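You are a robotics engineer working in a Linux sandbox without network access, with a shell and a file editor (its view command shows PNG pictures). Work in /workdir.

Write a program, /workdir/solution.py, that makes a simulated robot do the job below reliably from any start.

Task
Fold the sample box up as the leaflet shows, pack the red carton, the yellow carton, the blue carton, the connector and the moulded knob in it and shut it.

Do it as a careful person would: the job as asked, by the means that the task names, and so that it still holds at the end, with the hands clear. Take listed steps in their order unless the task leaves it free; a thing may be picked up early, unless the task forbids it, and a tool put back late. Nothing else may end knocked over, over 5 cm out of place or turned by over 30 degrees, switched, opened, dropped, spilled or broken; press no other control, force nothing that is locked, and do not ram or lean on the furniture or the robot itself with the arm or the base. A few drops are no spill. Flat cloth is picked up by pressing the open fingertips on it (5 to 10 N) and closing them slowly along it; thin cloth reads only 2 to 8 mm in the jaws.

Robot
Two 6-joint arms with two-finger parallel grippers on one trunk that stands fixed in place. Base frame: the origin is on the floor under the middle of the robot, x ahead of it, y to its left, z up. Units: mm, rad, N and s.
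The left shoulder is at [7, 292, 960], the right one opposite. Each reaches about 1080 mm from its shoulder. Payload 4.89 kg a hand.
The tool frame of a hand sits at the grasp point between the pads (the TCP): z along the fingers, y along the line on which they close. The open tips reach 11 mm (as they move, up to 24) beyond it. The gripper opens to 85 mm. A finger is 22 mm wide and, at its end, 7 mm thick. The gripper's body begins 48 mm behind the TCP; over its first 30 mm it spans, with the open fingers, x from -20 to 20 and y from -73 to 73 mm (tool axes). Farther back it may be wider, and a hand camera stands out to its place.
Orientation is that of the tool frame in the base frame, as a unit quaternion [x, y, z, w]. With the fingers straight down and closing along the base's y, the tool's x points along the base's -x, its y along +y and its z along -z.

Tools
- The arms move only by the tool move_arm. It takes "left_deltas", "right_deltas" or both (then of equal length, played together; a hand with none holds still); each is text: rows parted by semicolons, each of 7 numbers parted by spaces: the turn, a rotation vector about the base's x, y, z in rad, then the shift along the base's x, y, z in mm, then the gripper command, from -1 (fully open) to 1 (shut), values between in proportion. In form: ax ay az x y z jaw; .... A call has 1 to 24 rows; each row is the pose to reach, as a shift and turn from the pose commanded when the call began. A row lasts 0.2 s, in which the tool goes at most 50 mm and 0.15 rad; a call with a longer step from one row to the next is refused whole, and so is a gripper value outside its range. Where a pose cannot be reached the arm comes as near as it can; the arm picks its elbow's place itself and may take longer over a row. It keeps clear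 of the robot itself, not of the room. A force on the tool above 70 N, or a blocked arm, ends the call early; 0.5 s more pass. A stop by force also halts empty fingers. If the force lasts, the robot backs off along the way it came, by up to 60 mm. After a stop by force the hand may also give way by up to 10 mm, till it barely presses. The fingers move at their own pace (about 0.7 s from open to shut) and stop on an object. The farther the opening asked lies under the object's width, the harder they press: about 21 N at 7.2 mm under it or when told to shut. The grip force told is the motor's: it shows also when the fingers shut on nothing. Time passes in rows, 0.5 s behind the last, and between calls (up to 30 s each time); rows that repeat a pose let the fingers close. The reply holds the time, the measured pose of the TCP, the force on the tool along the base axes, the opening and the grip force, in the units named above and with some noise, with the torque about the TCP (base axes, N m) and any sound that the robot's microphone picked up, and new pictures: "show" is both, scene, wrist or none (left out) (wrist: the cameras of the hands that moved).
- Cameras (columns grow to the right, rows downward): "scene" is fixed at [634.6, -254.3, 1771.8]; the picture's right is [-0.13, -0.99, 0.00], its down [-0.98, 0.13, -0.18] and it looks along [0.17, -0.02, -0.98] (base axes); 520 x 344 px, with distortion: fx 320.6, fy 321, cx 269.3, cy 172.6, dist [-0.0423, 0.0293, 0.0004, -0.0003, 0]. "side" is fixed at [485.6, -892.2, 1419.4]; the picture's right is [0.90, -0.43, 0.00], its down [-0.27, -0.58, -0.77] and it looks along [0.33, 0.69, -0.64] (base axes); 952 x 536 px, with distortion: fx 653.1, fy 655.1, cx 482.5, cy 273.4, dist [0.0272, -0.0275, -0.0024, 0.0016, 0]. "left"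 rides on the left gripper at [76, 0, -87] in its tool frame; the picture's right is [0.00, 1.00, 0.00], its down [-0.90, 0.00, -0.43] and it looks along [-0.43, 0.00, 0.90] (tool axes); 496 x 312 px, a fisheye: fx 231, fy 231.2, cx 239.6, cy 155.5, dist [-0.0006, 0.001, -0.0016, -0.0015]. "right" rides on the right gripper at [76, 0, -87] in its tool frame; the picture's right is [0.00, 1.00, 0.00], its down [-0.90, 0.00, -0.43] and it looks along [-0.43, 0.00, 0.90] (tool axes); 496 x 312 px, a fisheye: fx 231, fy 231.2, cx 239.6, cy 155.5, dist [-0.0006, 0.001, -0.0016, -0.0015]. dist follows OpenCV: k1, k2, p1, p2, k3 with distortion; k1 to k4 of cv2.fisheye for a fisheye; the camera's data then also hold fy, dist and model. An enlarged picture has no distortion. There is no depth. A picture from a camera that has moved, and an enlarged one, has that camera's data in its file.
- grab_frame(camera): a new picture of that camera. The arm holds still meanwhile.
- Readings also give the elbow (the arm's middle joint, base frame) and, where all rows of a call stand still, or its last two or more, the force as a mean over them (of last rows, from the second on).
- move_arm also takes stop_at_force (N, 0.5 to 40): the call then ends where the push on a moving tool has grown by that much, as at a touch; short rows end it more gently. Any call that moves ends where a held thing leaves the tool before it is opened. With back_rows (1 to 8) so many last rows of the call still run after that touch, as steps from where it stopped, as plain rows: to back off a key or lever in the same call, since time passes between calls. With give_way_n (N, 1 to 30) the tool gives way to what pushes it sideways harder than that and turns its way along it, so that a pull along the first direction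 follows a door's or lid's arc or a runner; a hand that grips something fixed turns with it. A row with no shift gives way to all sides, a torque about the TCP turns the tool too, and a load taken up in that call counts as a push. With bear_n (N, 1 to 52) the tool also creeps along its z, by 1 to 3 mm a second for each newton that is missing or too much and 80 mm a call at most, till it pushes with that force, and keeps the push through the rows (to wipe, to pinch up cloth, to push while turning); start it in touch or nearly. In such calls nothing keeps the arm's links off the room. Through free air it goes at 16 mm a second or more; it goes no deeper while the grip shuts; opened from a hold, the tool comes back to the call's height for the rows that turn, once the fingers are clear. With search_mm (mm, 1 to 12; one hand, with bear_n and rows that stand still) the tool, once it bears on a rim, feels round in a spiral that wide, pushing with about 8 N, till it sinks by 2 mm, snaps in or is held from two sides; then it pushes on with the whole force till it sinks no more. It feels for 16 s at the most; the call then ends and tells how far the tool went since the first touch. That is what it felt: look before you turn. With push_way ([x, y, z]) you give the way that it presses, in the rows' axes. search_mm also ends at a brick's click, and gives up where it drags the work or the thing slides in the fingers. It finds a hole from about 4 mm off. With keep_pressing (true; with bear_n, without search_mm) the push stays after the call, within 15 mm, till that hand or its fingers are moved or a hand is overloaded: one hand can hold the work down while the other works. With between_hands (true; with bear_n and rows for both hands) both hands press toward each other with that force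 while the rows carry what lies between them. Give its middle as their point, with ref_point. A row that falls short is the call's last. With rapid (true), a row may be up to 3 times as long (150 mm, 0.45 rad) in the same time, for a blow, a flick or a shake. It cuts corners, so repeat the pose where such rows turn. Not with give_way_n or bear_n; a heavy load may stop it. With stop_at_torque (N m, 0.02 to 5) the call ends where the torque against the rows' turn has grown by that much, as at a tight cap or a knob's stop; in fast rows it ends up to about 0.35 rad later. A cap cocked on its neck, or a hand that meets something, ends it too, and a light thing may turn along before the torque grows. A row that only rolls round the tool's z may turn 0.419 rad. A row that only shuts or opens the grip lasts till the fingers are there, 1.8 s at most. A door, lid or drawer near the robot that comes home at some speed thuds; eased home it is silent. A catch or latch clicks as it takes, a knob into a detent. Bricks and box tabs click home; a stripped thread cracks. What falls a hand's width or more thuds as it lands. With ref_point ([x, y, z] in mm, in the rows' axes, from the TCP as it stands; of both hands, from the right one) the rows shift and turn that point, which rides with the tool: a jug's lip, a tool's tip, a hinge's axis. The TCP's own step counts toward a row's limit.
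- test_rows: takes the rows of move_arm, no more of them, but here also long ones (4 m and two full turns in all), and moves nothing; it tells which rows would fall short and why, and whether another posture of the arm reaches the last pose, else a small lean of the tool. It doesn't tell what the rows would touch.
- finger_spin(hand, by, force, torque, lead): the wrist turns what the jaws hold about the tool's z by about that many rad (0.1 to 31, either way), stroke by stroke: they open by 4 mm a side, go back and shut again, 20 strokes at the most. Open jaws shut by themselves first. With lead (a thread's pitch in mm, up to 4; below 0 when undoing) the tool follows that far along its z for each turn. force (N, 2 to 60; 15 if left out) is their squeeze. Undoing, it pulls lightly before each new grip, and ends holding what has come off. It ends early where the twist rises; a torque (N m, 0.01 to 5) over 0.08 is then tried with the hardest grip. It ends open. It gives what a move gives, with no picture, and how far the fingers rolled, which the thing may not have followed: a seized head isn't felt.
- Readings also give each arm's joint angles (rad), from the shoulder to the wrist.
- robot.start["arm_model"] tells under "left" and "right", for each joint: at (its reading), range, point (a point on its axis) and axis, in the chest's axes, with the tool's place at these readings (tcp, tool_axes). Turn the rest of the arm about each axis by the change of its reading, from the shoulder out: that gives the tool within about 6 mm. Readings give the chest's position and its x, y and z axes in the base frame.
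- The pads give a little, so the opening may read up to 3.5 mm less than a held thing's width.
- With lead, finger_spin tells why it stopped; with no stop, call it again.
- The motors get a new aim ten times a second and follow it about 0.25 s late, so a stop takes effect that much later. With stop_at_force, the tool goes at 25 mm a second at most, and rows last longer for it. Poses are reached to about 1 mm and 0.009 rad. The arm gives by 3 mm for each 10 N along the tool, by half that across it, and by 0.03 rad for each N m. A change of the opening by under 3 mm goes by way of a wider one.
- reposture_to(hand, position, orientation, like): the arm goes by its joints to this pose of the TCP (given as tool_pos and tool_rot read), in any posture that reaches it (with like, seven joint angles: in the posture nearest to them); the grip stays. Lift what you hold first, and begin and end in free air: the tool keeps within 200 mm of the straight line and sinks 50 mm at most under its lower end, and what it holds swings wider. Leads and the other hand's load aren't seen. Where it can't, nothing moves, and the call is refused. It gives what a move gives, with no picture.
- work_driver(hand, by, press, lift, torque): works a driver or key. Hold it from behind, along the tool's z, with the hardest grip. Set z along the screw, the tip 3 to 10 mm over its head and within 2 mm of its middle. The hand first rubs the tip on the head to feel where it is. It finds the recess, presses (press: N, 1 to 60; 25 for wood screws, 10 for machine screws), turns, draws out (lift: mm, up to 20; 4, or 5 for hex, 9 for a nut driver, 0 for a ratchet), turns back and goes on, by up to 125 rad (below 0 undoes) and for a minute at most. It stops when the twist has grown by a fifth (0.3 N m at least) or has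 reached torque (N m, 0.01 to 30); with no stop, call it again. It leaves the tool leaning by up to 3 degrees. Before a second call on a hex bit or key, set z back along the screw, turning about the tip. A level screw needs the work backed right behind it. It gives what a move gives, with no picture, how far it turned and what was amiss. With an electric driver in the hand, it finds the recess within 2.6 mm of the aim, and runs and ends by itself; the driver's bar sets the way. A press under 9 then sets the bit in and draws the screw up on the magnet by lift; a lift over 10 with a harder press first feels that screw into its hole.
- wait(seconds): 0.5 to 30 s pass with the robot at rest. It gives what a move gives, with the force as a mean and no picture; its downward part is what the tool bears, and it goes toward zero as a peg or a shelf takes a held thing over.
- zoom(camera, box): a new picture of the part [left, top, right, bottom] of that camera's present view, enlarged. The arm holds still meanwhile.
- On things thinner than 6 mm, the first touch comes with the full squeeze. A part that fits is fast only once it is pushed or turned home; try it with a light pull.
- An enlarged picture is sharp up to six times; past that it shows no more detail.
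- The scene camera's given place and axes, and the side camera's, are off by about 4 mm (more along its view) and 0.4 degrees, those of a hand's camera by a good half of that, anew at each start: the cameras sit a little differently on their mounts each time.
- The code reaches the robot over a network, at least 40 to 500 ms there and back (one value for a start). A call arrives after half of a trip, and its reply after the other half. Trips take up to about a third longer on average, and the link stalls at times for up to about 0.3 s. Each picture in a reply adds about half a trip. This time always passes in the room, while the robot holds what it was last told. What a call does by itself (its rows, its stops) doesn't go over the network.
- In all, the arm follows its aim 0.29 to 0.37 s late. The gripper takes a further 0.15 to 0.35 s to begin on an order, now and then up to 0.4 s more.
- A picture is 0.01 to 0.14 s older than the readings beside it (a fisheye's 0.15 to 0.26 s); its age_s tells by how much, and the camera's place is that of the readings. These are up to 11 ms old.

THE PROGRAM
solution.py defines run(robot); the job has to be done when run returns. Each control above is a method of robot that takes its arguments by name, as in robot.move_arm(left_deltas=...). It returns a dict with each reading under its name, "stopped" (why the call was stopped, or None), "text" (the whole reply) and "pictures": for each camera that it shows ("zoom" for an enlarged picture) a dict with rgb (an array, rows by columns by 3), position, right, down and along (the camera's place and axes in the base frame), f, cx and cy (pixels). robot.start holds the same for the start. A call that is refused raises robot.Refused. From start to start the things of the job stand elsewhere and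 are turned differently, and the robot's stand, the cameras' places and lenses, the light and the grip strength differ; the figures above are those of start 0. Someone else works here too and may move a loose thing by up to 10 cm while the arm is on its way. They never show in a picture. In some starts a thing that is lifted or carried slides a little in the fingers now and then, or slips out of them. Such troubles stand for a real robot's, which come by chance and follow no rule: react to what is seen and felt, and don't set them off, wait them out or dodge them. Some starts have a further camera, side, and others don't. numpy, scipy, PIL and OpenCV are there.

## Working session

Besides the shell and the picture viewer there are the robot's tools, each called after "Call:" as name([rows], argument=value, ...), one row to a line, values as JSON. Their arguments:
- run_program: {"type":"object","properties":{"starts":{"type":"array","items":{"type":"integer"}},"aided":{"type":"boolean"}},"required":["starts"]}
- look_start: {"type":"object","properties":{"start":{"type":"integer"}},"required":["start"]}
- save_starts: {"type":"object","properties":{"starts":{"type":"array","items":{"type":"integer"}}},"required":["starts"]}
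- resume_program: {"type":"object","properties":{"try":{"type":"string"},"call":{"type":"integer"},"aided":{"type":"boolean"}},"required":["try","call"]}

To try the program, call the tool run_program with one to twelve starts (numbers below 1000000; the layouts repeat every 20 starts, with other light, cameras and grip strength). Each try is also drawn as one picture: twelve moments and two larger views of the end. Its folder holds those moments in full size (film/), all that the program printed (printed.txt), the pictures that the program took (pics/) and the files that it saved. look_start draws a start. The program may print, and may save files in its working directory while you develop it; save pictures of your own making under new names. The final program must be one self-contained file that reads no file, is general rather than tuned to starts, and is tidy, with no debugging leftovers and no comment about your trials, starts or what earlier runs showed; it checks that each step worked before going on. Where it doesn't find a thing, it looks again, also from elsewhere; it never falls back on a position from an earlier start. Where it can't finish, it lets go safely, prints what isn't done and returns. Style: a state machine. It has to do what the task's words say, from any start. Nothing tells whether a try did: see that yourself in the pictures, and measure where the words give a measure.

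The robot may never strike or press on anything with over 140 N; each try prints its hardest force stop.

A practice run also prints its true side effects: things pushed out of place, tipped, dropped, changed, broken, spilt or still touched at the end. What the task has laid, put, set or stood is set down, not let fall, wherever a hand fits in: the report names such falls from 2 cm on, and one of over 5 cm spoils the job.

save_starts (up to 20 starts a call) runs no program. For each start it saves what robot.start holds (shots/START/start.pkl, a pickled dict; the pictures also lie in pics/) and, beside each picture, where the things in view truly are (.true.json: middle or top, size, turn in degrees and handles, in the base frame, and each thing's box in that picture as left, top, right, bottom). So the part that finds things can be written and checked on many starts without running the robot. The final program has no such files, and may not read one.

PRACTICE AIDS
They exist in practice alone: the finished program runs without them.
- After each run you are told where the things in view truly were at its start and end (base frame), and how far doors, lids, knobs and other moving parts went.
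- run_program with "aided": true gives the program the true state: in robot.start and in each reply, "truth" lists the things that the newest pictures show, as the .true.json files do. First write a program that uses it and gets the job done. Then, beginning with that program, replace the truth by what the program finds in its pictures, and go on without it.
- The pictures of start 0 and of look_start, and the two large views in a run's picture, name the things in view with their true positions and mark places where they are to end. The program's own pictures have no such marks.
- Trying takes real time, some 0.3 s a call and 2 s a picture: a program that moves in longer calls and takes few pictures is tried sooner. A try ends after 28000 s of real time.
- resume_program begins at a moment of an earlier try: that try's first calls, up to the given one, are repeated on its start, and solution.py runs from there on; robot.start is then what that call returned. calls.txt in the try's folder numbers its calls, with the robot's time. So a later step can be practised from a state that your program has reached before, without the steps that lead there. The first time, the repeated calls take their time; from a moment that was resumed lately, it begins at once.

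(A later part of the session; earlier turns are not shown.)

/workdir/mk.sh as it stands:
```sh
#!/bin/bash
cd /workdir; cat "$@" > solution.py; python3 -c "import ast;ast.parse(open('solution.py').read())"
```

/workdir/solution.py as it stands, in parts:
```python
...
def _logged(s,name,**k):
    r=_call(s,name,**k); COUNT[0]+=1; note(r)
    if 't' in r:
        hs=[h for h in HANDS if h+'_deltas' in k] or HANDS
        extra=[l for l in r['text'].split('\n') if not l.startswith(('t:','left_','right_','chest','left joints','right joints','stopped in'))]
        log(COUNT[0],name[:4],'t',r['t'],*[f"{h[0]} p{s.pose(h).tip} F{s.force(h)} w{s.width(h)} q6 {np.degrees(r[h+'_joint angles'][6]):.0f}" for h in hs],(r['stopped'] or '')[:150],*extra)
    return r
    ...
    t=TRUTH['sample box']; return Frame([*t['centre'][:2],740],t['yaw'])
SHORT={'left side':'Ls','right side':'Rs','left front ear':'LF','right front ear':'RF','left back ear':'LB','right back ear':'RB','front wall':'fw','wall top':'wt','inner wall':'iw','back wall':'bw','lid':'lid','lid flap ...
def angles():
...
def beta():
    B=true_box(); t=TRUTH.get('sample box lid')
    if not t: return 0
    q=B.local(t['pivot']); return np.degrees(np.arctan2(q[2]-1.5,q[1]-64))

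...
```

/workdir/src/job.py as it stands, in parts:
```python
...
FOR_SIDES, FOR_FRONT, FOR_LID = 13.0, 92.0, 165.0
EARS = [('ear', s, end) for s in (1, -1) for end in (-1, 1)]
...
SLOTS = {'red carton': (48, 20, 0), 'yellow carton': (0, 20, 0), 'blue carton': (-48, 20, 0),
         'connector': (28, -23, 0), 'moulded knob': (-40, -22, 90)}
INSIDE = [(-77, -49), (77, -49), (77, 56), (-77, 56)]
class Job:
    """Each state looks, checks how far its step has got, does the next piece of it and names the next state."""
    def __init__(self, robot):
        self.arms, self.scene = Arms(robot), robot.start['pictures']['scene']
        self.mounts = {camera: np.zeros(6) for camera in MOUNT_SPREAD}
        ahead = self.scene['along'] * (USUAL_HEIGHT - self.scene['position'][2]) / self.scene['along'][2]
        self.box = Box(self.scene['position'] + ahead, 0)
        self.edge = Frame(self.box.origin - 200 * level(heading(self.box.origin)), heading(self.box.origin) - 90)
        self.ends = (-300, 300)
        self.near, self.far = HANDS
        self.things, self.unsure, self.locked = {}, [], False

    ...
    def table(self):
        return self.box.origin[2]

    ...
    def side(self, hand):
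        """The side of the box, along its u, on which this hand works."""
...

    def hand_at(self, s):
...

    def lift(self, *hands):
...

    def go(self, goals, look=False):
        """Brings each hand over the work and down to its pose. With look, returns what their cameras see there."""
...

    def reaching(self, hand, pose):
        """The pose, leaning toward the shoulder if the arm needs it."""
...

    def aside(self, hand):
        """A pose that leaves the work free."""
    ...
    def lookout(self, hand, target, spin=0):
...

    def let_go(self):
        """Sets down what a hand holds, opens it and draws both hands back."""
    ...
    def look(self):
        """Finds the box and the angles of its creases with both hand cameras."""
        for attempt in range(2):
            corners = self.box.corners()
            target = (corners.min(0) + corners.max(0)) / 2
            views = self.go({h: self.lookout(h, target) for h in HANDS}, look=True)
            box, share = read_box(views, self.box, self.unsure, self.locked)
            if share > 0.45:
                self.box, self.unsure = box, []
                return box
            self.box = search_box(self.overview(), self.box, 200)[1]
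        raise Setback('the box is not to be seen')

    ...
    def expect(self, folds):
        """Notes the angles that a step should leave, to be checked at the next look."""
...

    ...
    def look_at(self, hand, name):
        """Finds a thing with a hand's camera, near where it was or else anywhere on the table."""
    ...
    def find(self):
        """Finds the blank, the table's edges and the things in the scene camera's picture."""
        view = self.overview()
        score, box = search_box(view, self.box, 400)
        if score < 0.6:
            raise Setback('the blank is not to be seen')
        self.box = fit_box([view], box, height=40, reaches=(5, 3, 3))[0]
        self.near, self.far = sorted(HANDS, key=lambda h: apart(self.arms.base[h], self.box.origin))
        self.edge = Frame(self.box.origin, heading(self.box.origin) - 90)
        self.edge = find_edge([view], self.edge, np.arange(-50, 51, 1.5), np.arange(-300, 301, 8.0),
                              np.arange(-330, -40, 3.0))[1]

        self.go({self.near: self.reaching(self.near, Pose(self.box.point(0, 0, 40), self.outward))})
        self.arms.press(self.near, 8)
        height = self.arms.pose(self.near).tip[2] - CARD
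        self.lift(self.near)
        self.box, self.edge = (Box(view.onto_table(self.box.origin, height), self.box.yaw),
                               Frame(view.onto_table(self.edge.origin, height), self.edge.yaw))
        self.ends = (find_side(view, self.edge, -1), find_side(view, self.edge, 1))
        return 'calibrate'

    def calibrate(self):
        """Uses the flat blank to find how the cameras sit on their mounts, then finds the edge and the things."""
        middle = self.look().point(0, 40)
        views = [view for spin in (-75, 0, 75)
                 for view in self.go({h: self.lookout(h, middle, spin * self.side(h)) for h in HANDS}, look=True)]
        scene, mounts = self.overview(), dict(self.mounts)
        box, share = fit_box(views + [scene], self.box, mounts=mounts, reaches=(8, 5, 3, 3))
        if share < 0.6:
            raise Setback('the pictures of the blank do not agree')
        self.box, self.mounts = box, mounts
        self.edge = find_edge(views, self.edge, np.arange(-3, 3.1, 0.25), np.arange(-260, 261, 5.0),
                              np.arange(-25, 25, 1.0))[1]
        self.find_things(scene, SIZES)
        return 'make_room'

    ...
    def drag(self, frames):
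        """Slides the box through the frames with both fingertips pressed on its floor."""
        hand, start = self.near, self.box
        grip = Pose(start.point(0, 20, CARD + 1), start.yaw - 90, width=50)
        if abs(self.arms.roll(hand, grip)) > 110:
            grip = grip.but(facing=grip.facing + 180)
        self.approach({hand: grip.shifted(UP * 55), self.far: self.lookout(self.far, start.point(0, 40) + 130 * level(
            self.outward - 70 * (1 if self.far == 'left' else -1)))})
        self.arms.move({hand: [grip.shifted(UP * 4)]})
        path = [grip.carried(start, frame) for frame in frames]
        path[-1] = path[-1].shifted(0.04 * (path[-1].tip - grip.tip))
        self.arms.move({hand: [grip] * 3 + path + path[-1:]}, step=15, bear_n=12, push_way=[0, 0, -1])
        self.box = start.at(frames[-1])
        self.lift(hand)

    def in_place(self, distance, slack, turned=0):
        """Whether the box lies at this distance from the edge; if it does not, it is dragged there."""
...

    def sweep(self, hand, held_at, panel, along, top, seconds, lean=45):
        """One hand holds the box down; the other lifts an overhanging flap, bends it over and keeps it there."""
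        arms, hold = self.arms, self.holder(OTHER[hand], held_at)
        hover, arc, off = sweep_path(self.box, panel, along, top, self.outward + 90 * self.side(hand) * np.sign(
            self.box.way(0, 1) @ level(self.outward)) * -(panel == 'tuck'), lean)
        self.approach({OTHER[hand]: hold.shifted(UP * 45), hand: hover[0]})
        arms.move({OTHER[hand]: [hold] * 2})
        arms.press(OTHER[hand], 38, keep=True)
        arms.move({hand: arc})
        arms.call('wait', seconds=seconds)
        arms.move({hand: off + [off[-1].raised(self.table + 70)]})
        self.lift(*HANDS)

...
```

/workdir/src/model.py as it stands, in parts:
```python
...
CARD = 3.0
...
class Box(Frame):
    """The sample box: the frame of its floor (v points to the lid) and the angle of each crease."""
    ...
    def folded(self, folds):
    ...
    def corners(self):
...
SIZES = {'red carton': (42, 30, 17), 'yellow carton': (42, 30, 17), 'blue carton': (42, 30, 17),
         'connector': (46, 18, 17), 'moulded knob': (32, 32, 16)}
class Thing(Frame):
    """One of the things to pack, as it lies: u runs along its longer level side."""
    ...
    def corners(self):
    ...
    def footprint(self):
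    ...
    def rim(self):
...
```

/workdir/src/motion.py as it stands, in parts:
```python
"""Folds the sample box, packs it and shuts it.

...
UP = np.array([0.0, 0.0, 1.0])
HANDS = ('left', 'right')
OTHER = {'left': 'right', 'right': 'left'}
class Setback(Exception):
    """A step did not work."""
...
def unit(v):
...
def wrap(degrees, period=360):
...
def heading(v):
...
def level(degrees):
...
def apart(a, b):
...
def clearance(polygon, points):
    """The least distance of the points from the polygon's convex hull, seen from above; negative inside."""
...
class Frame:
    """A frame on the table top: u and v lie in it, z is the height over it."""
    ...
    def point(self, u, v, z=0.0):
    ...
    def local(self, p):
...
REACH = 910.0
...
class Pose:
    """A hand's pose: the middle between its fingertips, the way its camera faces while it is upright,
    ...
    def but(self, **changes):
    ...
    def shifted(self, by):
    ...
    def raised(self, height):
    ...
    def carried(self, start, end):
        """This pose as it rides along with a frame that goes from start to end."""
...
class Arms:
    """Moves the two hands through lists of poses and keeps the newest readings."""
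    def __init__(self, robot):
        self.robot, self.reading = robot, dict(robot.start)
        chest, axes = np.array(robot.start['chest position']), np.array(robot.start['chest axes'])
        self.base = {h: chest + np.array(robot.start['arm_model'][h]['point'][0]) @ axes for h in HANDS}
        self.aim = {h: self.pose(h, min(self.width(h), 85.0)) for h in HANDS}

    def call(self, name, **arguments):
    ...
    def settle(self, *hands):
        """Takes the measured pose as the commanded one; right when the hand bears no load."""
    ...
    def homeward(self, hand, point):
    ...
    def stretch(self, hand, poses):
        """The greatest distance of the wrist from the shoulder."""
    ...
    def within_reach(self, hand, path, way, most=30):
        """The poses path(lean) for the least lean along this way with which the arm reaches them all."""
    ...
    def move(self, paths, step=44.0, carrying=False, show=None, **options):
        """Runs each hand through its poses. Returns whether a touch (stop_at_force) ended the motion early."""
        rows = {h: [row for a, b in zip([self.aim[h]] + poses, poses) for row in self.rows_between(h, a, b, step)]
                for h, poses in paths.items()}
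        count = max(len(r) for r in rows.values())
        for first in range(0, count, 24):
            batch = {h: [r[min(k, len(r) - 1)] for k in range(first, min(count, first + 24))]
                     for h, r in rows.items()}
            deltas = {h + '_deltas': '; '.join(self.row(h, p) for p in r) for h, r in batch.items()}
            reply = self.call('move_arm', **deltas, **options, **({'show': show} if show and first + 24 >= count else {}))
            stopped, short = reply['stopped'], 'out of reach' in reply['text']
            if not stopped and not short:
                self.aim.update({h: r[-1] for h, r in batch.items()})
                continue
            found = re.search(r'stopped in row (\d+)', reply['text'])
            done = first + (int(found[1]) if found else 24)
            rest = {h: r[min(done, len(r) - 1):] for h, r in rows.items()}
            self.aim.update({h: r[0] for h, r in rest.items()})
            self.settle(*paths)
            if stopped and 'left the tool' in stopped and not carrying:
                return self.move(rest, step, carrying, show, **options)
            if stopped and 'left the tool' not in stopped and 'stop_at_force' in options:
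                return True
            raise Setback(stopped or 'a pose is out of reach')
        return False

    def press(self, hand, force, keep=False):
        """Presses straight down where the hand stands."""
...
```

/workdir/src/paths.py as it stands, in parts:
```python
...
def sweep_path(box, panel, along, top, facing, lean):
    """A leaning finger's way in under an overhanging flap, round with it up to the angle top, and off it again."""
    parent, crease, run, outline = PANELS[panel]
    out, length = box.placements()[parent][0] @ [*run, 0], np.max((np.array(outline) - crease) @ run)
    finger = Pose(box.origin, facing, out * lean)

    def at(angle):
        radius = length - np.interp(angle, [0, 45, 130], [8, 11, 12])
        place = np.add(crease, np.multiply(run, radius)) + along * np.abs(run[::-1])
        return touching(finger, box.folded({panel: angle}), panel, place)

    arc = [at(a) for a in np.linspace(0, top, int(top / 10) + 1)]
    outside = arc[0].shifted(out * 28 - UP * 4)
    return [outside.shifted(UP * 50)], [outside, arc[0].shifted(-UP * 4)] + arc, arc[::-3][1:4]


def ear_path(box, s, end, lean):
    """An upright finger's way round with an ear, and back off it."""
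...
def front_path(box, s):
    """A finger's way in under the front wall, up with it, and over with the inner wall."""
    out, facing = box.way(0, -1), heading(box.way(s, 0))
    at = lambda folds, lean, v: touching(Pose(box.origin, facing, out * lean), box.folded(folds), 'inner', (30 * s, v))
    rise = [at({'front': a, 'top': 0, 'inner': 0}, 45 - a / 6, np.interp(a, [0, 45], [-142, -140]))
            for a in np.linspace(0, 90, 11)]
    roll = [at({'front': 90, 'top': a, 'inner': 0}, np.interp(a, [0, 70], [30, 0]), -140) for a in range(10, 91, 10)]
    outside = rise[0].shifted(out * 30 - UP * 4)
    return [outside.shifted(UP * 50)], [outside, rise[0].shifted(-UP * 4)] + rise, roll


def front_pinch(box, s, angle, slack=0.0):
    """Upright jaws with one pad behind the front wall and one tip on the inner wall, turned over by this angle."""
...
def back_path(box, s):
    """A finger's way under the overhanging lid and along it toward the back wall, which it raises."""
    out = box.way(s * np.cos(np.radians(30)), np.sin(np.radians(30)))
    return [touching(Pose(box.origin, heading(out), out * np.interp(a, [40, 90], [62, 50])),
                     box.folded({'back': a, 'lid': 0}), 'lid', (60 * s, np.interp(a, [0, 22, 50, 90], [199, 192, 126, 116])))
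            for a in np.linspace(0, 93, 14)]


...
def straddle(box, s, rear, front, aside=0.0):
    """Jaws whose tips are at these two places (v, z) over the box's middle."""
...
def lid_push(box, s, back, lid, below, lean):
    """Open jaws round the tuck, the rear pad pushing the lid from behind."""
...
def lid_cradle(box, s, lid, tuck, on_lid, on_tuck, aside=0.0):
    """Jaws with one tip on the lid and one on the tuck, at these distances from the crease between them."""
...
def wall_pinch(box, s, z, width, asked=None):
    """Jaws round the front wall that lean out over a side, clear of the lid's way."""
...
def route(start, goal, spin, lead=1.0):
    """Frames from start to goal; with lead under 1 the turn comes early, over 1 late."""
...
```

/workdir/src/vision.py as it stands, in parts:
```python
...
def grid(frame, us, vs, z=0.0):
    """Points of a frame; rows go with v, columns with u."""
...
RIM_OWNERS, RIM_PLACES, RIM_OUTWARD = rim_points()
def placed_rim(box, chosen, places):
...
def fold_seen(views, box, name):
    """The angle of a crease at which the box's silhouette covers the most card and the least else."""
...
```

```bash
cd /workdir && python3 - <<'E'
p='src/job.py'; s=open(p).read()
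s=s[:s.index("    def sweep(self, hand, held_at")]
s=s.replace("self.things, self.unsure, self.locked = {}, [], False","self.things, self.unsure, self.station = {}, [], 0.0")
s=s.replace("read_box(views, self.box, self.unsure, self.locked)","read_box(views, self.box, self.unsure)")
s=s.replace('''        self.approach({hand: grip.shifted(UP * 55), self.far: self.lookout(self.far, start.point(0, 40) + 130 * level(
            self.outward - 70 * (1 if self.far == 'left' else -1)))})
''','''        self.approach({hand: grip.shifted(UP * 55), self.far: self.aside(self.far)})
''')
s+='''    def hold_down(self, hand, pose):
        self.arms.move({hand: [pose] * 2})
        self.arms.press(hand, 38, keep=True)

    def sweep(self, hand, hold, panel, leaves, seconds, **path):
        """One hand holds the box down; the other lifts an overhanging flap, bends it over and keeps it there."""
        hover, arc, off = sweep_path(self.box, panel, **path)
        self.approach({OTHER[hand]: hold.shifted(UP * 45), hand: hover})
        self.hold_down(OTHER[hand], hold)
        self.expect({panel: leaves})
        self.arms.move({hand: arc})
        self.arms.call('wait', seconds=seconds)
        self.arms.move({hand: off + [off[-1].raised(self.table + 70)]})
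        self.lift(*HANDS)

    def sides(self):
        box = self.look()
        flat = [h for h in (self.near, self.far) if box.folds['side', self.side(h)] < 62]
        if not flat:
            return 'ears'
        if self.in_place(FOR_SIDES, 6):
            hand = flat[0]
            self.sweep(hand, self.holder(OTHER[hand], 32), ('side', self.side(hand)), leaves=77, seconds=5,
                       along=-47, top=147, facing=self.outward, lean=45)
        return 'sides'

    def ears(self):
        box, arms = self.look(), self.arms
        straight = [ear for ear in EARS if box.folds[ear] < 55]
        if not straight:
            return 'front_wall'
        s = straight[0][1]
        hand = self.hand_at(s)
        ears, hold = [ear for ear in straight if ear[1] == s], self.holder(OTHER[hand], 26)
        paths = [arms.within_reach(hand, lambda lean: ear_path(box, s, ear[2], lean), arms.homeward(hand, box.origin))
                 for ear in ears]
        over = lambda pose: pose.raised(self.table + 70)
        self.approach({OTHER[hand]: hold.shifted(UP * 45), hand: over(paths[0][0])})
        self.hold_down(OTHER[hand], hold)
        for ear, path in zip(ears, paths):
            self.expect({ear: 80})
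            arms.move({hand: [over(path[0])] + path[:-3]})
            arms.call('wait', seconds=2)
            arms.move({hand: path[-3:] + [over(path[-1])]})
        self.lift(*HANDS)
        return 'ears'

    def front_wall(self):
        """Raises the front wall, rolls the inner wall over the ears and presses its tabs into their slots."""
        box, arms = self.look(), self.arms
        if box.folds['top'] + box.folds['inner'] > 160 and box.folds['front'] > 75:
            return 'turn_round'
        if not self.in_place(FOR_FRONT, 12):
            return 'front_wall'

        # The holder keeps a side wall upright, so that its ear stops the front wall.
        def side_pinch(hand, u, z, width, asked=None):
            s = self.side(hand)
            return Pose(box.point(u * s, 12, z), self.outward, box.way(2.5 * s, 0), width, asked)

        holder = self.far if arms.stretch(self.far, [side_pinch(self.far, 92, 7, 3)]) < REACH + 8 else self.near
        hand, s = OTHER[holder], -self.side(holder)
        hover, rise, roll = front_path(box, s)
        self.approach({holder: side_pinch(holder, 92, 60, 32), hand: hover})
        arms.move({holder: [side_pinch(holder, 92, 7, 32)] + [side_pinch(holder, 86.5, 6, 3, 0)] * 4})
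        arms.press(holder, 30, keep=True)
        self.expect({'front': 90, 'top': 90, 'inner': 90})
        arms.move({hand: rise})
        arms.move({hand: roll}, step=8)
        arms.move({hand: [front_pinch(box, s, 90, 8)] * 3})
        for stage in (((100, 6), (112, 3), (125, 1)), ((135, 0), (145, 0), (155, 0)), ((165, 0), (180, 0))):
            arms.move({hand: [front_pinch(box, s, *x) for x in stage]}, step=4, stop_at_force=25)
        shut = front_pinch(box, s, 180).but(asked=0)
        arms.move({hand: [shut] * 4})
        arms.move({hand: [shut.shifted(-UP * 10)]}, step=3, stop_at_force=30)

        arms.move({holder: [arms.aim[holder].but(width=25)] * 3})
        self.lift(holder)
        thumb = Pose(box.point(-48 * s, -59, 60), self.outward, box.way(-30 * s, 0))
        self.go({holder: thumb})
        arms.move({holder: [thumb.shifted(-UP * 30)]}, stop_at_force=36)
        self.lift(holder)
        arms.move({hand: [arms.aim[hand].but(width=30)] * 3})
        self.lift(hand)
        self.box = self.box.folded({name: 88 for name in [('side', 1), ('side', -1), ('ear', 1, -1), ('ear', -1, -1)]})
        return 'front_wall'

    def carry_tray(self, goal, spin, height):
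        """Takes the box by its front wall to the goal, this high over the table."""
        arms, hand, box = self.arms, self.near, self.box
        grip = Pose(box.point(0, -60.7, 14), box.yaw, width=9, asked=0)
        ways = [[grip.but(facing=box.yaw + flip).carried(box, frame) for frame in route(box, goal, turned)]
                for flip in (0, 180) for turned in ({spin} if abs(spin) < 150 else {spin, spin - 360 * np.sign(spin)})]
        rolls = lambda poses: np.unwrap([arms.roll(hand, p) for p in poses], period=360)
        path = min(ways, key=lambda poses: np.abs(rolls(poses)).max())
        self.approach({hand: path[0].but(width=30).shifted(UP * 48), self.far: self.aside(self.far)})
        arms.move({hand: [path[0].but(width=30)] + [path[0]] * 4})
        if not 4 < arms.width(hand) < 14:
            raise Setback('the front wall is not in the jaws')
        # The lid's weight makes it sag, so the box is carried tilted up.
        tilted = [p.but(lean=4 * level(p.facing + box.yaw - path[0].facing - 90)).shifted(UP * height) for p in path]
        self.box = box.at(goal)
        arms.move({hand: tilted}, carrying=True)
        arms.move({hand: [path[-1].shifted(UP * 4), path[-1].shifted(-UP * 0.5)]}, step=10)
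        arms.move({hand: [path[-1].but(width=30)] * 3})
        self.lift(hand)

    def turn_round(self):
        """Turns the tray so that the lid overhangs the table's edge."""
        box = self.look()
        goal = Frame(self.edge.point(self.station, FOR_LID), self.edge.yaw + 180)
        if abs(wrap(goal.yaw - box.yaw)) < 30:
            return 'lid_flaps'
        self.carry_tray(goal, wrap(goal.yaw - box.yaw), 28)
        return 'turn_round'

    def lid_flaps(self):
        box = self.look()
        flat = [h for h in (self.far, self.near) if box.folds['wing', self.side(h)] < 70]
        if not flat and box.folds['tuck'] > 25:
            return 'back_wall'
        if self.in_place(FOR_LID, 9, turned=180):
            hand = flat[0] if flat else self.near
            s, hold = self.side(hand), self.holder(OTHER[hand], self.edge.local(box.origin)[1] - 20)
            if flat:
                self.sweep(hand, hold, ('wing', s), leaves=91, seconds=4, along=193, top=170, facing=self.outward,
                           lean=45)
            else:
                self.sweep(hand, hold, 'tuck', leaves=46, seconds=2, along=25 * s, top=115,
                           facing=heading(box.way(s, 0)), lean=40)
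        return 'lid_flaps'

    def back_wall(self):
        box, arms = self.look(), self.arms
        if box.folds['back'] > 25:
            return 'pack'
        if self.in_place(FOR_LID, 11, turned=180):
            hand, s = self.far, self.side(self.far)
            hold = Pose(box.point(-20 * s, -5, 10), heading(box.way(-0.5 * s, -1)), box.way(-20 * s, -10))
            path = back_path(box, s)
            outside = path[0].shifted(box.way(55 * s, 15, -4))
            self.approach({self.near: hold.shifted(UP * 45), hand: outside.raised(self.table + 60)})
            self.hold_down(self.near, hold)
            self.expect({'back': 42, 'lid': 5})
            arms.move({hand: [outside, path[0].shifted(-UP * 4)]})
            arms.move({hand: path}, step=25)
            arms.call('wait', seconds=3)
            arms.move({hand: [path[-1].shifted(box.way(40 * s, 40)), path[-1].shifted(box.way(90 * s, 50, 40))]})
            self.lift(*HANDS)
        return 'back_wall'

    # ------------------------------------------------------------ states: packing

    def obstacles(self, but):
        return np.concatenate([placed_rim(self.box, slice(None), RIM_PLACES)]
                              + [thing.rim() for name, thing in self.things.items() if name != but])

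    def grasp(self, hand, thing):
        """The grip from above with the most room and the least lean: its cost and its pose, with the jaws open."""
        arms, obstacles, grips = self.arms, self.obstacles(thing.name), []
        for yaw in thing.yaw + np.arange(0, 360, 30 if thing.round else 90):
            across = not thing.round and abs(wrap(yaw - thing.yaw, 180)) > 45
            home, along = arms.homeward(hand, thing.origin), level(yaw)
            way = unit(along * np.sign(home @ along + 1e-6) + 0.4 * home)
            for spare in (20, 10):
                width = thing.size[0 if across else 1] + spare
                # A leaning finger's lower corner needs room over the table.
                at = lambda lean: [Pose(thing.point(0, 0, 4 + 0.2 * np.linalg.norm(lean)) + 0.1 * lean, yaw, lean, width)]
                pose, = arms.within_reach(hand, at, way, 40)
                gap = min(pose.shifted(UP * z).gap(obstacles) for z in range(0, 150, 12))
                grips.append((np.linalg.norm(pose.lean) + 25 * across + (20 - spare) / 2 + 12 * max(0, 5 - gap)
                              + 0.03 * abs(arms.roll(hand, pose)) + 3 * max(0, abs(arms.roll(hand, pose)) - 130)
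                              + 10 * max(0, arms.stretch(hand, [pose]) - REACH), pose))
        return min(grips, key=lambda grip: grip[0])

    def pick(self, hand, name):
        """Grips a thing and lifts it. Returns the pose in which the hand gripped it."""
        arms, thing = self.arms, self.look_at(hand, name)
        over = self.grasp(hand, thing)[1].shifted(UP * 60)
        view, = self.go({hand: over}, look=True)
        score, thing = fit_thing(view, thing, 8)
        pose = self.grasp(hand, thing)[1]
        if score < 0.25:
            raise Setback(f'the {name} has moved')
        self.things[name] = thing
        width = thing.size[0 if abs(wrap(pose.facing - thing.yaw, 180)) > 45 else 1]
        grip = pose.but(width=width, asked=0)
        arms.move({hand: [pose.shifted(UP * 60), pose.shifted(UP * 25), pose]}, step=25)
        arms.move({hand: [grip] * 5})
        if abs(arms.width(hand) - width + 1.5) > 5:
            raise Setback(f'the {name} is not in the jaws')
        return grip

    def put(self, hand, name, grip, stations, goal):
        """Carries the gripped thing through the stations, each a place and a height, and sets it down at the goal."""
        arms, thing = self.arms, self.things[name]
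        ends = [grip.carried(thing, Frame(goal.origin, goal.yaw + flip)) for flip in (0, 180)]
        end = min(ends, key=lambda p: abs(arms.roll(hand, p)) + max(0, arms.stretch(hand, [p]) - REACH))
        path = [self.reaching(hand, grip.but(tip=[*place[:2], grip.tip[2] + z])) for place, z in stations]
        arms.move({hand: path + [end.shifted(UP * (stations[-1][1] - goal.origin[2] + thing.origin[2]))] * 2},
                  carrying=True)
        self.things[name] = thing.at(goal)
        if not arms.move({hand: [end.shifted(UP * 24)]}, step=20, carrying=True):
            arms.move({hand: [end.shifted(-UP * 4)]}, step=4, carrying=True, stop_at_force=4)
        arms.move({hand: [arms.aim[hand].but(width=grip.width + 8)] * 4})
        self.lift(hand)

    def put_aside(self, name, keep_clear):
        """Moves a thing to a free place that the nearer hand reaches well."""
        thing = self.things[name]
        hand = min(HANDS, key=lambda h: self.grasp(h, thing)[0] + 3 * (h == self.far))
        self.go({OTHER[hand]: self.aside(OTHER[hand])})
        grip = self.pick(hand, name)
        thing, others = self.things[name], [t for n, t in self.things.items() if n != name]
        places = grid(self.edge, np.arange(self.ends[0] + 45, self.ends[1] - 45, 10.0), np.arange(45, 380, 10.0))

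        def cost(place):
            room = min([clearance(keep_clear, [place]) + 10] + [apart(place, t.origin) - 15 for t in others])
            return (apart(place, thing.origin) + 20 * max(0, 60 - room)
                    + sum(5 * max(0, apart(place, self.arms.base[h]) - 895) for h in (hand, self.near)))

        goal = Frame(min(places.reshape(-1, 3), key=cost), thing.yaw)
        self.put(hand, name, grip, [(thing.origin, 28)], goal)

    def is_packed(self, name):
        thing = self.things.get(name)
        return bool(thing) and max(clearance(INSIDE, [p]) for p in self.box.local(thing.footprint())) < 2

    def pack(self):
        box, hand = self.look(), self.near
        loose = [name for name in SIZES if not self.is_packed(name)]
        if not loose:
            return 'shut'
        name = loose[0]
        if name not in self.things:
            self.look_at(hand, name)
        if self.grasp(hand, self.things[name])[0] > 24 and apart(self.things[name].origin, self.arms.base[hand]) > 900:
            self.put_aside(name, box.corners())
            return 'pack'
        self.go({self.far: self.aside(self.far)})
        grip = self.pick(hand, name)
        thing, (u, v, yaw), s = self.things[name], SLOTS[name], self.side(self.far)
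        across = abs(wrap(grip.facing - thing.yaw, 180)) > 45
        goal = Frame(box.point(u * s, v, CARD), box.yaw + yaw + (thing.yaw - grip.facing) * thing.round)
        # The thing travels low and round the raised lid.
        here = box.local(thing.origin)
        wide = np.sign(here[0]) * max(abs(here[0]), 195)
        stations = [(thing.origin, 28)] + [(box.point(wide, v), 28) for v in (here[1], 0) if here[1] > 30]
        gate = box.point(np.clip(here[0], -140, 140), np.clip(here[1], -115, 0))
        self.put(hand, name, grip, stations + [(gate, 40), (gate, 58)], goal)
        self.look_at(hand, name)
        return 'pack'

    # ------------------------------------------------------------ states: shutting

    def shut(self):
        """One hand brings the lid over and bends its tuck in; the other keeps the box from sliding."""
        box, arms, hand, helper = self.look(), self.arms, self.near, self.far
        if box.folds['back'] + box.folds['lid'] > 165:
            return 'done'
        s = self.side(hand)
        goal = Frame([757, -171 if hand == 'right' else 171, self.table], 90)
        if apart(goal.origin, box.origin) > 30 or abs(wrap(goal.yaw - box.yaw)) > 8:
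            self.drag_tray(goal)
            return 'shut'
        push = [lid_push(box, s, *x) for x in ((40, 4, 14, 15), (52, 5, 14, 15), (65, 6, 15, 15), (78, 7, 16, 18),
                                               (90, 9, 18, 25), (90, 19, 24, 32), (90, 30, 30, 35))]
        behind = push[0].shifted(box.way(0, 18, -6))
        self.approach({helper: wall_pinch(box, -s, 60, 30), hand: behind.raised(self.headroom)})
        arms.move({helper: [wall_pinch(box, -s, 31, 30)] + [wall_pinch(box, -s, 31, 9, 0)] * 4})
        if not 4 < arms.width(helper) < 14:
            raise Setback('the front wall is not in the jaws')
        self.expect({'back': 88, 'lid': 92, 'tuck': 86})
        arms.move({hand: [behind] + push + [lid_cradle(box, s, 42, 38, 36, 20, 4), lid_cradle(box, s, 43, 50, 36, 16, 4)]},
                  step=25)

        # The helper changes to behind the back wall, out of the way of the wings.
        backstop = lambda u, v, z: Pose(box.point(-u * s, v, z), heading(box.way(0, 1)), box.way(0, 32), 70)
        arms.move({helper: [wall_pinch(box, -s, 31, 20)] * 3 + [wall_pinch(box, -s, 45, 20).shifted(box.way(-12 * s, 0)),
                                                                wall_pinch(box, -s, 80, 20).shifted(box.way(-90 * s, -10))]})
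        arms.settle(helper)
        arms.move({hand: [lid_cradle(box, s, lid, 50, *x) for lid, *x in ((48, 38, 17, 4), (53, 40, 18, 3), (58, 42, 19, 2),
                                                                         (63, 44, 20, 1), (68, 45, 20, 0))],
                   helper: [backstop(200, 0, 90), backstop(200, 110, 60)]})
        arms.move({helper: [backstop(20, 100, 31)] + [backstop(20, 78, 31)] * 2})

        held = box.at(Frame(box.point(0, 3), box.yaw))
        for stage in ((68, 70, 42, 21), (68, 95, 37, 21), (68, 110, 34, 21), (68, 124, 32, 21),
                      (74, 120, 32, 21), (79, 116, 34, 18), (83, 110, 40, 11)):
            arms.move({hand: [lid_cradle(held, s, *stage)] * 2}, step=5)
        arms.move({hand: [straddle(held, s, (-10, 51), (-58, 52)), straddle(held, s, (-15, 43), (-66, 50))]},
                  step=4, stop_at_force=15)
        arms.call('wait', seconds=3)
        off = arms.aim[hand].shifted(UP * 25)
        arms.move({hand: [off, off.shifted(box.way(160 * s, 0, 100))]})
        arms.move({helper: [backstop(20, 100, 35), backstop(200, 110, 130)]})
        arms.call('wait', seconds=4)
        return 'shut'

    def drag_tray(self, goal):
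        """Slides the packed box to the goal by its front wall."""
        arms, hand, box = self.arms, self.near, self.box
        grip = Pose(box.point(0, -60.7, 25), heading(box.way(self.side(hand), 0)), width=9, asked=0)
        path = [grip.carried(box, frame) for frame in route(box, goal, wrap(goal.yaw - box.yaw))]
        self.approach({hand: grip.but(width=26).shifted(UP * 40), self.far: self.aside(self.far)})
        arms.move({hand: [grip.but(width=26)] + [grip] * 4})
        self.box = box.at(goal)
        self.things = {name: t.at(Frame(goal.point(*box.local(t.origin)), t.yaw + goal.yaw - box.yaw))
                       for name, t in self.things.items()}
        arms.move({hand: path}, step=20)
        arms.move({hand: [path[-1].but(width=26)] * 3})
        self.lift(hand)


STEPS = {'find': 'finding the blank', 'calibrate': 'measuring the blank', 'make_room': 'bringing the blank to the edge',
         'sides': 'raising the sides', 'ears': 'turning the ears in', 'front_wall': 'locking the front wall',
         'turn_round': 'turning the tray round', 'lid_flaps': 'raising the flaps of the lid',
         'back_wall': 'raising the back wall', 'pack': 'packing the things', 'shut': 'shutting the lid'}
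VISITS = {'pack': 16, 'lid_flaps': 11, 'sides': 10}


def run(robot):
    job, state, visits = Job(robot), 'find', Counter()
    while state != 'done':
        visits[state] += 1
        if visits[state] > VISITS.get(state, 7):
            names = list(STEPS)
            print('Not done:', ', '.join(STEPS[name] for name in names[names.index(state):]) + '.')
            break
        try:
            state = getattr(job, state)()
        except (Setback, robot.Refused) as trouble:
            print(f'Trouble in {STEPS[state]}: {trouble}')
            try:
                job.let_go()
            except (Setback, robot.Refused) as more:
                print(f'Trouble in letting go: {more}')
    else:
        print('The box is folded, packed and shut.')
'''
open(p,'w').write(s)
p='src/paths.py'; s=open(p).read()
s=s.replace("return [outside.shifted(UP * 50)], [outside, arc","return outside.shifted(UP * 50), [outside, arc").replace("return [outside.shifted(UP * 50)], [outside, rise","return outside.shifted(UP * 50), [outside, rise")
open(p,'w').write(s)
p='src/vision.py'; s=open(p).read()
s+='''

def read_box(views, box, unsure):
    """The box as the views show it, given its likely pose and the creases whose angles are in doubt."""
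    box = fit_box(views, box, reaches=(14, 7))[0]
    for name in unsure:
        box = box.folded({name: fold_seen(views, box, name)})
    loose = {name: 8 if name in unsure else 2 for name, angle in box.folds.items() if angle > 2}
    return fit_box(views, box, loose, reaches=(7, 4, 3))
'''
open(p,'w').write(s)
E
cat > dev/hooks.py <<'E'

# ---- development only
import pickle,time,traceback
np.set_printoptions(precision=1,suppress=True,linewidth=220)
LOG=open('log.txt','w')
def log(*a):
    print(*a,file=LOG); LOG.flush()
TRUTH={}; COUNT=[0]; JOB=[None]; SHOT=[0]
OPT=globals().get('OPT',{})
def note(r):
    for t in r.get('truth') or []: TRUTH[t['name']]=dict(t,call=COUNT[0])
SHORT={('side',-1):('left side','Ls'),('side',1):('right side','Rs'),('ear',-1,-1):('left front ear','LF'),('ear',1,-1):('right front ear','RF'),('ear',-1,1):('left back ear','LB'),('ear',1,1):('right back ear','RB'),'front':('front wall','fw'),'top':('wall top','wt'),'inner':('inner wall','iw'),'back':('back wall','bw'),'lid':('lid','lid'),'tuck':('lid flap','tk'),('wing',-1):('left lid wing','Lw'),('wing',1):('right lid wing','Rw')}
def true_box():
    t=TRUTH.get('sample box')
    if not t: return None
    f={k:TRUTH['sample box '+n]['now'] for k,(n,_) in SHORT.items() if 'sample box '+n in TRUTH}
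    B=Box([*t['centre'][:2],740],t['yaw'],f)
    if 'sample box lid' in TRUTH:
        q=B.local(TRUTH['sample box lid']['pivot']); B.folds['back']=np.degrees(np.arctan2(q[2]-1.5,q[1]-64))
    return B
def angles(B): return ' '.join('%s%.0f'%(v[1],B.folds[k]) for k,v in SHORT.items() if abs(B.folds[k])>2)
_call=Arms.call
def _logged(s,name,**k):
    r=_call(s,name,**k); COUNT[0]+=1; note(r)
    if 't' in r:
        hs=[h for h in HANDS if h+'_deltas' in k] or HANDS
        extra=[l for l in r['text'].split('\n') if not l.startswith(('t:','left_','right_','chest','left joints','right joints','stopped in','truth'))]
        B=true_box()
        log(COUNT[0],name[:4],'t',r['t'],*[f"{h[0]} p{s.pose(h).tip} F{np.array(s.reading[h+'_wrist_force'])} w{s.width(h)} q6 {np.degrees(s.reading[h+'_joint angles'][6]):.0f}" for h in hs],(r['stopped'] or '')[:150],*[e[:200] for e in extra],'|',angles(B) if B else '')
    return r
Arms.call=_logged
def dump(kind,views,**more):
    SHOT[0]+=1
    pickle.dump(dict(kind=kind,call=COUNT[0],pictures=[(v.camera,v.picture) for v in views],truth=dict(TRUTH),job=state_of(JOB[0]),**more),open('v%03d_%s.pkl'%(SHOT[0],kind),'wb'))
def plain(x):
    if isinstance(x,Frame): return ('@',type(x).__name__,{k:plain(v) for k,v in vars(x).items()})
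    if isinstance(x,dict): return {k:plain(v) for k,v in x.items()}
    return x
def unplain(x):
    if isinstance(x,tuple) and len(x)==3 and isinstance(x[0],str) and x[0]=='@':
        o=object.__new__(globals()[x[1]]); o.__dict__.update({k:unplain(v) for k,v in x[2].items()}); return o
    if isinstance(x,dict): return {k:unplain(v) for k,v in x.items()}
    return x
def state_of(j): return {k:plain(v) for k,v in vars(j).items() if k not in('arms','scene')}
def box_error(B):
    T=true_box()
    return 'err %s %.1f z%.1f | seen %s | true %s'%(T.local(B.origin)[:2],wrap(B.yaw-T.yaw),B.origin[2],angles(B),angles(T)) if T else 'at %s %.1f | seen %s'%(B.origin,B.yaw,angles(B))
_read_box=read_box
def read_box(views,box,unsure):
    dump('look',views); t0=time.process_time()
    B,q=_read_box(views,box,unsure); T=true_box()
    log('##',COUNT[0],'look v%d q%.2f'%(SHOT[0],q),box_error(B),'cpu%.1f'%(time.process_time()-t0))
    if OPT.get('help') and T:
        if apart(T.origin,B.origin)>3 or abs(wrap(T.yaw-B.yaw))>1.5: B=B.at(Frame([*T.origin[:2],B.origin[2]],T.yaw)); log('## HELP pose')
        bad={k:T.folds[k] for k in SHORT if abs(T.folds[k]-B.folds[k])>10 and TRUTH.get('sample box '+SHORT[k][0] if k!='back' else 'sample box lid',{}).get('call',-9)>=COUNT[0]-1}
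        if bad: B=B.folded(bad); log('## HELP folds',bad)
        q=1
    return B,q
_go=Job.go
def _approach(s,goals):
    views=s.go(goals,look=True); dump('guard',views)
    return views
_guard=Job.approach
def approach(s,goals):
    views=s.go(goals,look=True); dump('guard',views); go=s.go; s.go=lambda *a,**k:views
    B,q=fit_box(views,s.box,reaches=(6,3)); T=true_box()
    try: _guard(s,goals); verdict='ok'
    except Setback as e: verdict=e
    finally: del s.go
    log('##',COUNT[0],'guard v%d q%.2f'%(SHOT[0],q),s.box.local(B.origin)[:2],verdict,'true shift',s.box.local(T.origin)[:2] if T else '')
    if OPT.get('help') and T:
        if apart(T.origin,s.box.origin)>5: raise Setback('HELP moved')
    elif verdict!='ok': raise verdict
Job.approach=approach
_fit_box=fit_box
def fit_box(views,box,loose=None,mounts=None,**k):
    if mounts: dump('calib',views)
    B,q=_fit_box(views,box,loose,mounts,**k)
    if mounts:
        log('## calib q%.2f'%q,box_error(B),{c:np.round(m,2).tolist() for c,m in mounts.items()})
        if OPT.get('help'): q=1
    return B,q
def thing_error(t):
    T=TRUTH.get(t.name)
    return '%s %s size %s '%(t.name,t.origin,t.size)+('err %s %.0f tilt %s'%((t.origin-T['centre'])[:2],0 if t.round else wrap(t.yaw-T['yaw'],180),T['tilt']) if T else '')
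_search_thing=search_thing; _fit_thing=fit_thing; DEPTH=[0]
def helped(q,t,name):
    T=TRUTH.get(name)
    if OPT.get('help') and T and (t is None or q<0.3 or apart(t.origin,T['centre'])>5 or t.size!=SIZES[name] or (not t.round and abs(wrap(t.yaw-T['yaw'],180))>10)):
        log('## HELP thing'); return 1,Thing(name,[*T['centre'][:2],T['foot_top_z'][0]],T['yaw'])
    return q,t
def search_thing(view,name,places):
    dump('search',[view],name=name,places=places[::max(1,len(places)-1),::max(1,places.shape[1]-1)]); DEPTH[0]+=1
    q,t=_search_thing(view,name,places); DEPTH[0]-=1
    log('##',COUNT[0],'search v%d %s q%.2f'%(SHOT[0],view.camera,q),thing_error(t) if t else name+' none')
    return helped(q,t,name)
def fit_thing(view,guess,span):
    q,t=_fit_thing(view,guess,span)
    if DEPTH[0]: return q,t
    dump('fit',[view],guess=plain(guess)); log('##',COUNT[0],'fit v%d q%.2f'%(SHOT[0],q),thing_error(t))
    return helped(q,t,guess.name)
class Halt(Exception): pass
def wrap_state(name):
    f=getattr(Job,name)
    def g(s):
        if name==OPT.get('until'): raise Halt()
        JOB[0]=s; pickle.dump((name,state_of(s),{h:vars(p) for h,p in s.arms.aim.items()}),open('s%03d_%s.pkl'%(COUNT[0],name),'wb'))
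        log('## ---- call',COUNT[0],'t%.0f'%s.arms.reading['t'],name,*(['edge',s.edge.origin,'%.1f'%s.edge.yaw,s.ends] if name in('calibrate','make_room') else []))
        try: return f(s)
        except Exception as e:
            log('## SETBACK',repr(e)[:300],[x.lineno for x in traceback.extract_tb(e.__traceback__)])
            if not isinstance(e,(Setback,s.arms.robot.Refused)): log(traceback.format_exc())
            OPT['setbacks']=OPT.get('setbacks',9)-1
            if OPT['setbacks']<0: raise Halt()
            raise
    setattr(Job,name,g)
for _n in STEPS: wrap_state(_n)
_run=run
def run(robot):
    note(robot.start)
    if 'resume' in OPT:
        name,st,aims=pickle.loads(OPT['resume']); COUNT[0]=OPT['call']
        robot.start.setdefault('arm_model',{h:{'point':[(60,y,0)]} for h,y in(('left',420),('right',-420))})
        def init(s,robot):
            s.arms=Arms(robot); s.__dict__.update(unplain(st))
            for h in HANDS: s.arms.aim[h].width=aims[h]['width']; s.arms.aim[h].asked=aims[h]['asked']; s.arms.settle(h)
        Job.__init__=init; Job.find=lambda s:name
    try: _run(robot)
    except Halt: pass
    log('## end call',COUNT[0],'t%.0f'%JOB[0].arms.reading['t'])
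E
cat > b.sh <<'E'
#!/bin/bash
# ./b.sh "OPT dict" [state pickle to resume]
cd /workdir
python3 - "$1" "$2" > dev/opt.py <<'P'
import sys,os
print('OPT='+sys.argv[1])
if sys.argv[2]: print('OPT.update(call=%d,resume=%r)'%(int(os.path.basename(sys.argv[2])[1:4]),open(sys.argv[2],'rb').read()))
P
./mk.sh src/motion.py src/model.py src/vision.py src/paths.py src/job.py dev/opt.py dev/hooks.py
E
cat > lg.sh <<'E'
#!/bin/bash
cd /workdir; for d in $(ls -d runs/*|tail -${1:-1}); do echo $d; grep -E "^##|heard|reach|meet|stopped" $d/log.txt | sed -E "s/ [lr] p\[.*q6 -?[0-9]+//; s/^## //; s/ +/ /g" | cut -c1-${2:-230}; done; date
E
chmod +x b.sh; ./b.sh "dict(help=1,until='ears',setbacks=2)"; python3 -m pyflakes solution.py 2>/dev/null | head
```

```text
(no output)
```

Call:
run_program(starts=[8,0], aided=true)

```text
start 8: the program ran to its end; ended at 125 s after 40 calls; force stops 0; side effects: none; picture: runs/036_start8/film.png
truly, at the start (base frame, mm): sample box middle [744.0, -184.0, 741.0], turned -94.0 degrees; red carton middle [942.0, -517.0, 748.0], turned -93.0 degrees; sample box inside top [745.0, -184.0, 743.0], turned -94.0 degrees; yellow carton middle [650.0, -349.0, 748.0], turned -66.0 degrees; blue carton middle [853.0, -366.0, 748.0], turned -17.0 degrees; connector middle [943.0, -33.0, 748.0], turned 4.0 degrees; moulded knob middle [761.0, 34.0, 748.0], turned 83.0 degrees; sample box left front ear middle [665.0, -71.0, 741.0], turned to -0.0 degrees (shut 90.0, open 0.0); sample box right front ear middle [650.0, -285.0, 741.0], turned to -0.0 degrees (shut 90.0, open 0.0); sample box left side middle [752.0, -77.0, 741.0], turned to 0.0 degrees (shut 90.0, open 0.0); sample box inner wall middle [612.0, -175.0,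 741.0], turned to 0.0 degrees (shut 90.0, open 0.0); sample box wall top middle [635.0, -176.0, 741.0], turned to -0.0 degrees (shut 90.0, open 0.0); sample box right side middle [736.0, -291.0, 741.0], turned to 0.0 degrees (shut 90.0, open 0.0); sample box front wall middle [659.0, -178.0, 741.0], turned to -0.0 degrees (shut 90.0, open 0.0); sample box right back ear middle [820.0, -297.0, 741.0], turned to 0.0 degrees (shut 90.0, open 0.0); sample box left back ear middle [835.0, -84.0, 741.0], turned to 0.0 degrees (shut 90.0, open 0.0)
truly, at the end (base frame, mm): sample box middle [607.0, -171.0, 741.0], turned -90.0 degrees; red carton middle [942.0, -517.0, 748.0], turned -93.0 degrees; sample box inside top [609.0, -171.0, 743.0], turned -90.0 degrees; yellow carton middle [650.0, -349.0, 748.0], turned -66.0 degrees; blue carton middle [853.0, -366.0, 748.0], turned -17.0 degrees; connector middle [943.0, -33.0, 748.0], turned 4.0 degrees; moulded knob middle [761.0, 34.0, 748.0], turned 83.0 degrees; sample box right side middle [607.0, -262.0, 762.0], turned to 78.7 degrees (shut 90.0, open 0.0); sample box left side middle [608.0, -81.0, 762.0], turned to 79.5 degrees (shut 90.0, open 0.0); sample box right back ear middle [691.0, -263.0, 761.0], turned to -0.7 degrees (shut 90.0, open 0.0); sample box left back ear middle [692.0, -81.0, 761.0], turned to -0.9 degrees (shut 90.0, open 0.0); sample box right front ear middle [520.0, -262.0, 761.0], turned to -0.7 degrees (shut 90.0, open 0.0); sample box left front ear middle [521.0, -80.0, 762.0], turned to -0.9 degrees (shut 90.0, open 0.0); sample box back wall middle [692.0, -172.0, 741.0], turned to 0.0 degrees (shut 90.0, open 0.0); sample box front wall middle [523.0, -171.0, 742.0], turned to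 0.1 degrees (shut 90.0, open 0.0); sample box right lid wing middle [774.0, -269.0, 742.0], turned to 0.0 degrees (shut 90.0, open 0.0)
truly, parts that move: sample box left front ear turns from 90 (shut) to 0 (open) degrees: -0 at the start, -5 to -0 on the way, -0.9 at the end; sample box right front ear turns from 90 (shut) to 0 (open) degrees: -0 at the start, -6.4 to -0 on the way, -0.7 at the end; sample box left side turns from 90 (shut) to 0 (open) degrees: 0 at the start, 0 to 136.7 on the way, 79.5 at the end; sample box inner wall turns from 90 (shut) to 0 (open) degrees: 0 at the start, 0 to 0 on the way, 0 at the end; sample box wall top turns from 90 (shut) to 0 (open) degrees: -0 at the start, -0 to -0 on the way, 0 at the end; sample box right side turns from 90 (shut) to 0 (open) degrees: 0 at the start, 0 to 137.4 on the way, 78.7 at the end; sample box front wall turns from 90 (shut) to 0 (open) degrees: -0 at the start, -0 to 0.2 on the way, 0.1 at the end; sample box right back ear turns from 90 (shut) to 0 (open) degrees: 0 at the start, -6.4 to 0.5 on the way, -0.7 at the end

start 0: the program ran to its end; ended at 13 s after 9 calls; force stops 0; side effects: none; picture: runs/036_start0/film.png
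truly, at the start (base frame, mm): sample box middle [735.0, -280.0, 741.0], turned -48.0 degrees; red carton middle [841.0, -471.0, 748.0], turned -70.0 degrees; sample box inside top [736.0, -279.0, 743.0], turned -48.0 degrees; yellow carton middle [671.0, -488.0, 748.0], turned -176.0 degrees; blue carton middle [935.0, -546.0, 748.0], turned 10.0 degrees; connector middle [775.0, 39.0, 748.0], turned 12.0 degrees; moulded knob middle [749.0, -26.0, 748.0], turned -133.0 degrees; sample box inner wall middle [637.0, -369.0, 741.0], turned to 0.0 degrees (shut 90.0, open 0.0); sample box wall top middle [654.0, -353.0, 741.0], turned to -0.0 degrees (shut 90.0, open 0.0); sample box front wall middle [672.0, -337.0, 741.0], turned to -0.0 degrees (shut 90.0, open 0.0); sample box left front ear middle [599.0, -259.0, 741.0], turned to -0.0 degrees (shut 90.0, open 0.0); sample box right front ear middle [743.0, -418.0, 741.0], turned to -0.0 degrees (shut 90.0, open 0.0); sample box left side middle [663.0, -201.0, 741.0], turned to 0.0 degrees (shut 90.0, open 0.0); sample box right side middle [807.0, -360.0, 741.0], turned to 0.0 degrees (shut 90.0, open 0.0); sample box left back ear middle [726.0, -145.0, 741.0], turned to 0.0 degrees (shut 90.0, open 0.0); sample box left lid wing middle [794.0, -96.0, 741.0], turned to 0.0 degrees (shut 90.0, open 0.0)
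truly, at the end (base frame, mm): sample box middle [735.0, -280.0, 741.0], turned -48.0 degrees; red carton middle [841.0, -471.0, 748.0], turned -70.0 degrees; sample box inside top [736.0, -279.0, 743.0], turned -48.0 degrees; yellow carton middle [671.0, -488.0, 748.0], turned -176.0 degrees; blue carton middle [935.0, -546.0, 748.0], turned 10.0 degrees; connector middle [775.0, 39.0, 748.0], turned 12.0 degrees; moulded knob middle [749.0, -26.0, 748.0], turned -133.0 degrees; black thumb nut middle [812.0, 264.0, 754.0], turned -180.0 degrees; black thumb nut middle [812.0, 326.0, 754.0], turned -180.0 degrees; spacer sleeve middle [863.0, 214.0, 756.0], turned -90.0 degrees; spacer sleeve middle [863.0, 268.0, 756.0], turned -90.0 degrees; spacer sleeve middle [863.0, 322.0, 756.0], turned -90.0 degrees; short brush strip middle [920.0, 240.0, 779.0], turned -90.0 degrees; brush board middle [895.0, 295.0, 746.0], turned -90.0 degrees
truly, parts that move: sample box inner wall turns from 90 (shut) to 0 (open) degrees: 0 at the start, 0 to 0 on the way, 0 at the end; sample box wall top turns from 90 (shut) to 0 (open) degrees: -0 at the start, -0 to -0 on the way, -0 at the end; sample box front wall turns from 90 (shut) to 0 (open) degrees: -0 at the start, -0 to -0 on the way, -0 at the end; sample box left front ear turns from 90 (shut) to 0 (open) degrees: -0 at the start, -0 to -0 on the way, -0 at the end; sample box right front ear turns from 90 (shut) to 0 (open) degrees: -0 at the start, -0 to -0 on the way, -0 at the end; sample box left side turns from 90 (shut) to 0 (open) degrees: 0 at the start, 0 to 0 on the way, 0 at the end; sample box right side turns from 90 (shut) to 0 (open) degrees: 0 at the start, 0 to 0 on the way, 0 at the end; sample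 box left back ear turns from 90 (shut) to 0 (open) degrees: 0 at the start, 0 to 0 on the way, 0 at the end
Trouble in finding the blank: stopped in row 10 (right hand): the arm was blocked; the commanded pose is now the measured one
Trouble in finding the blank: stopped in row 4 (right hand): the arm was blocked; the commanded pose is now the measured one
```

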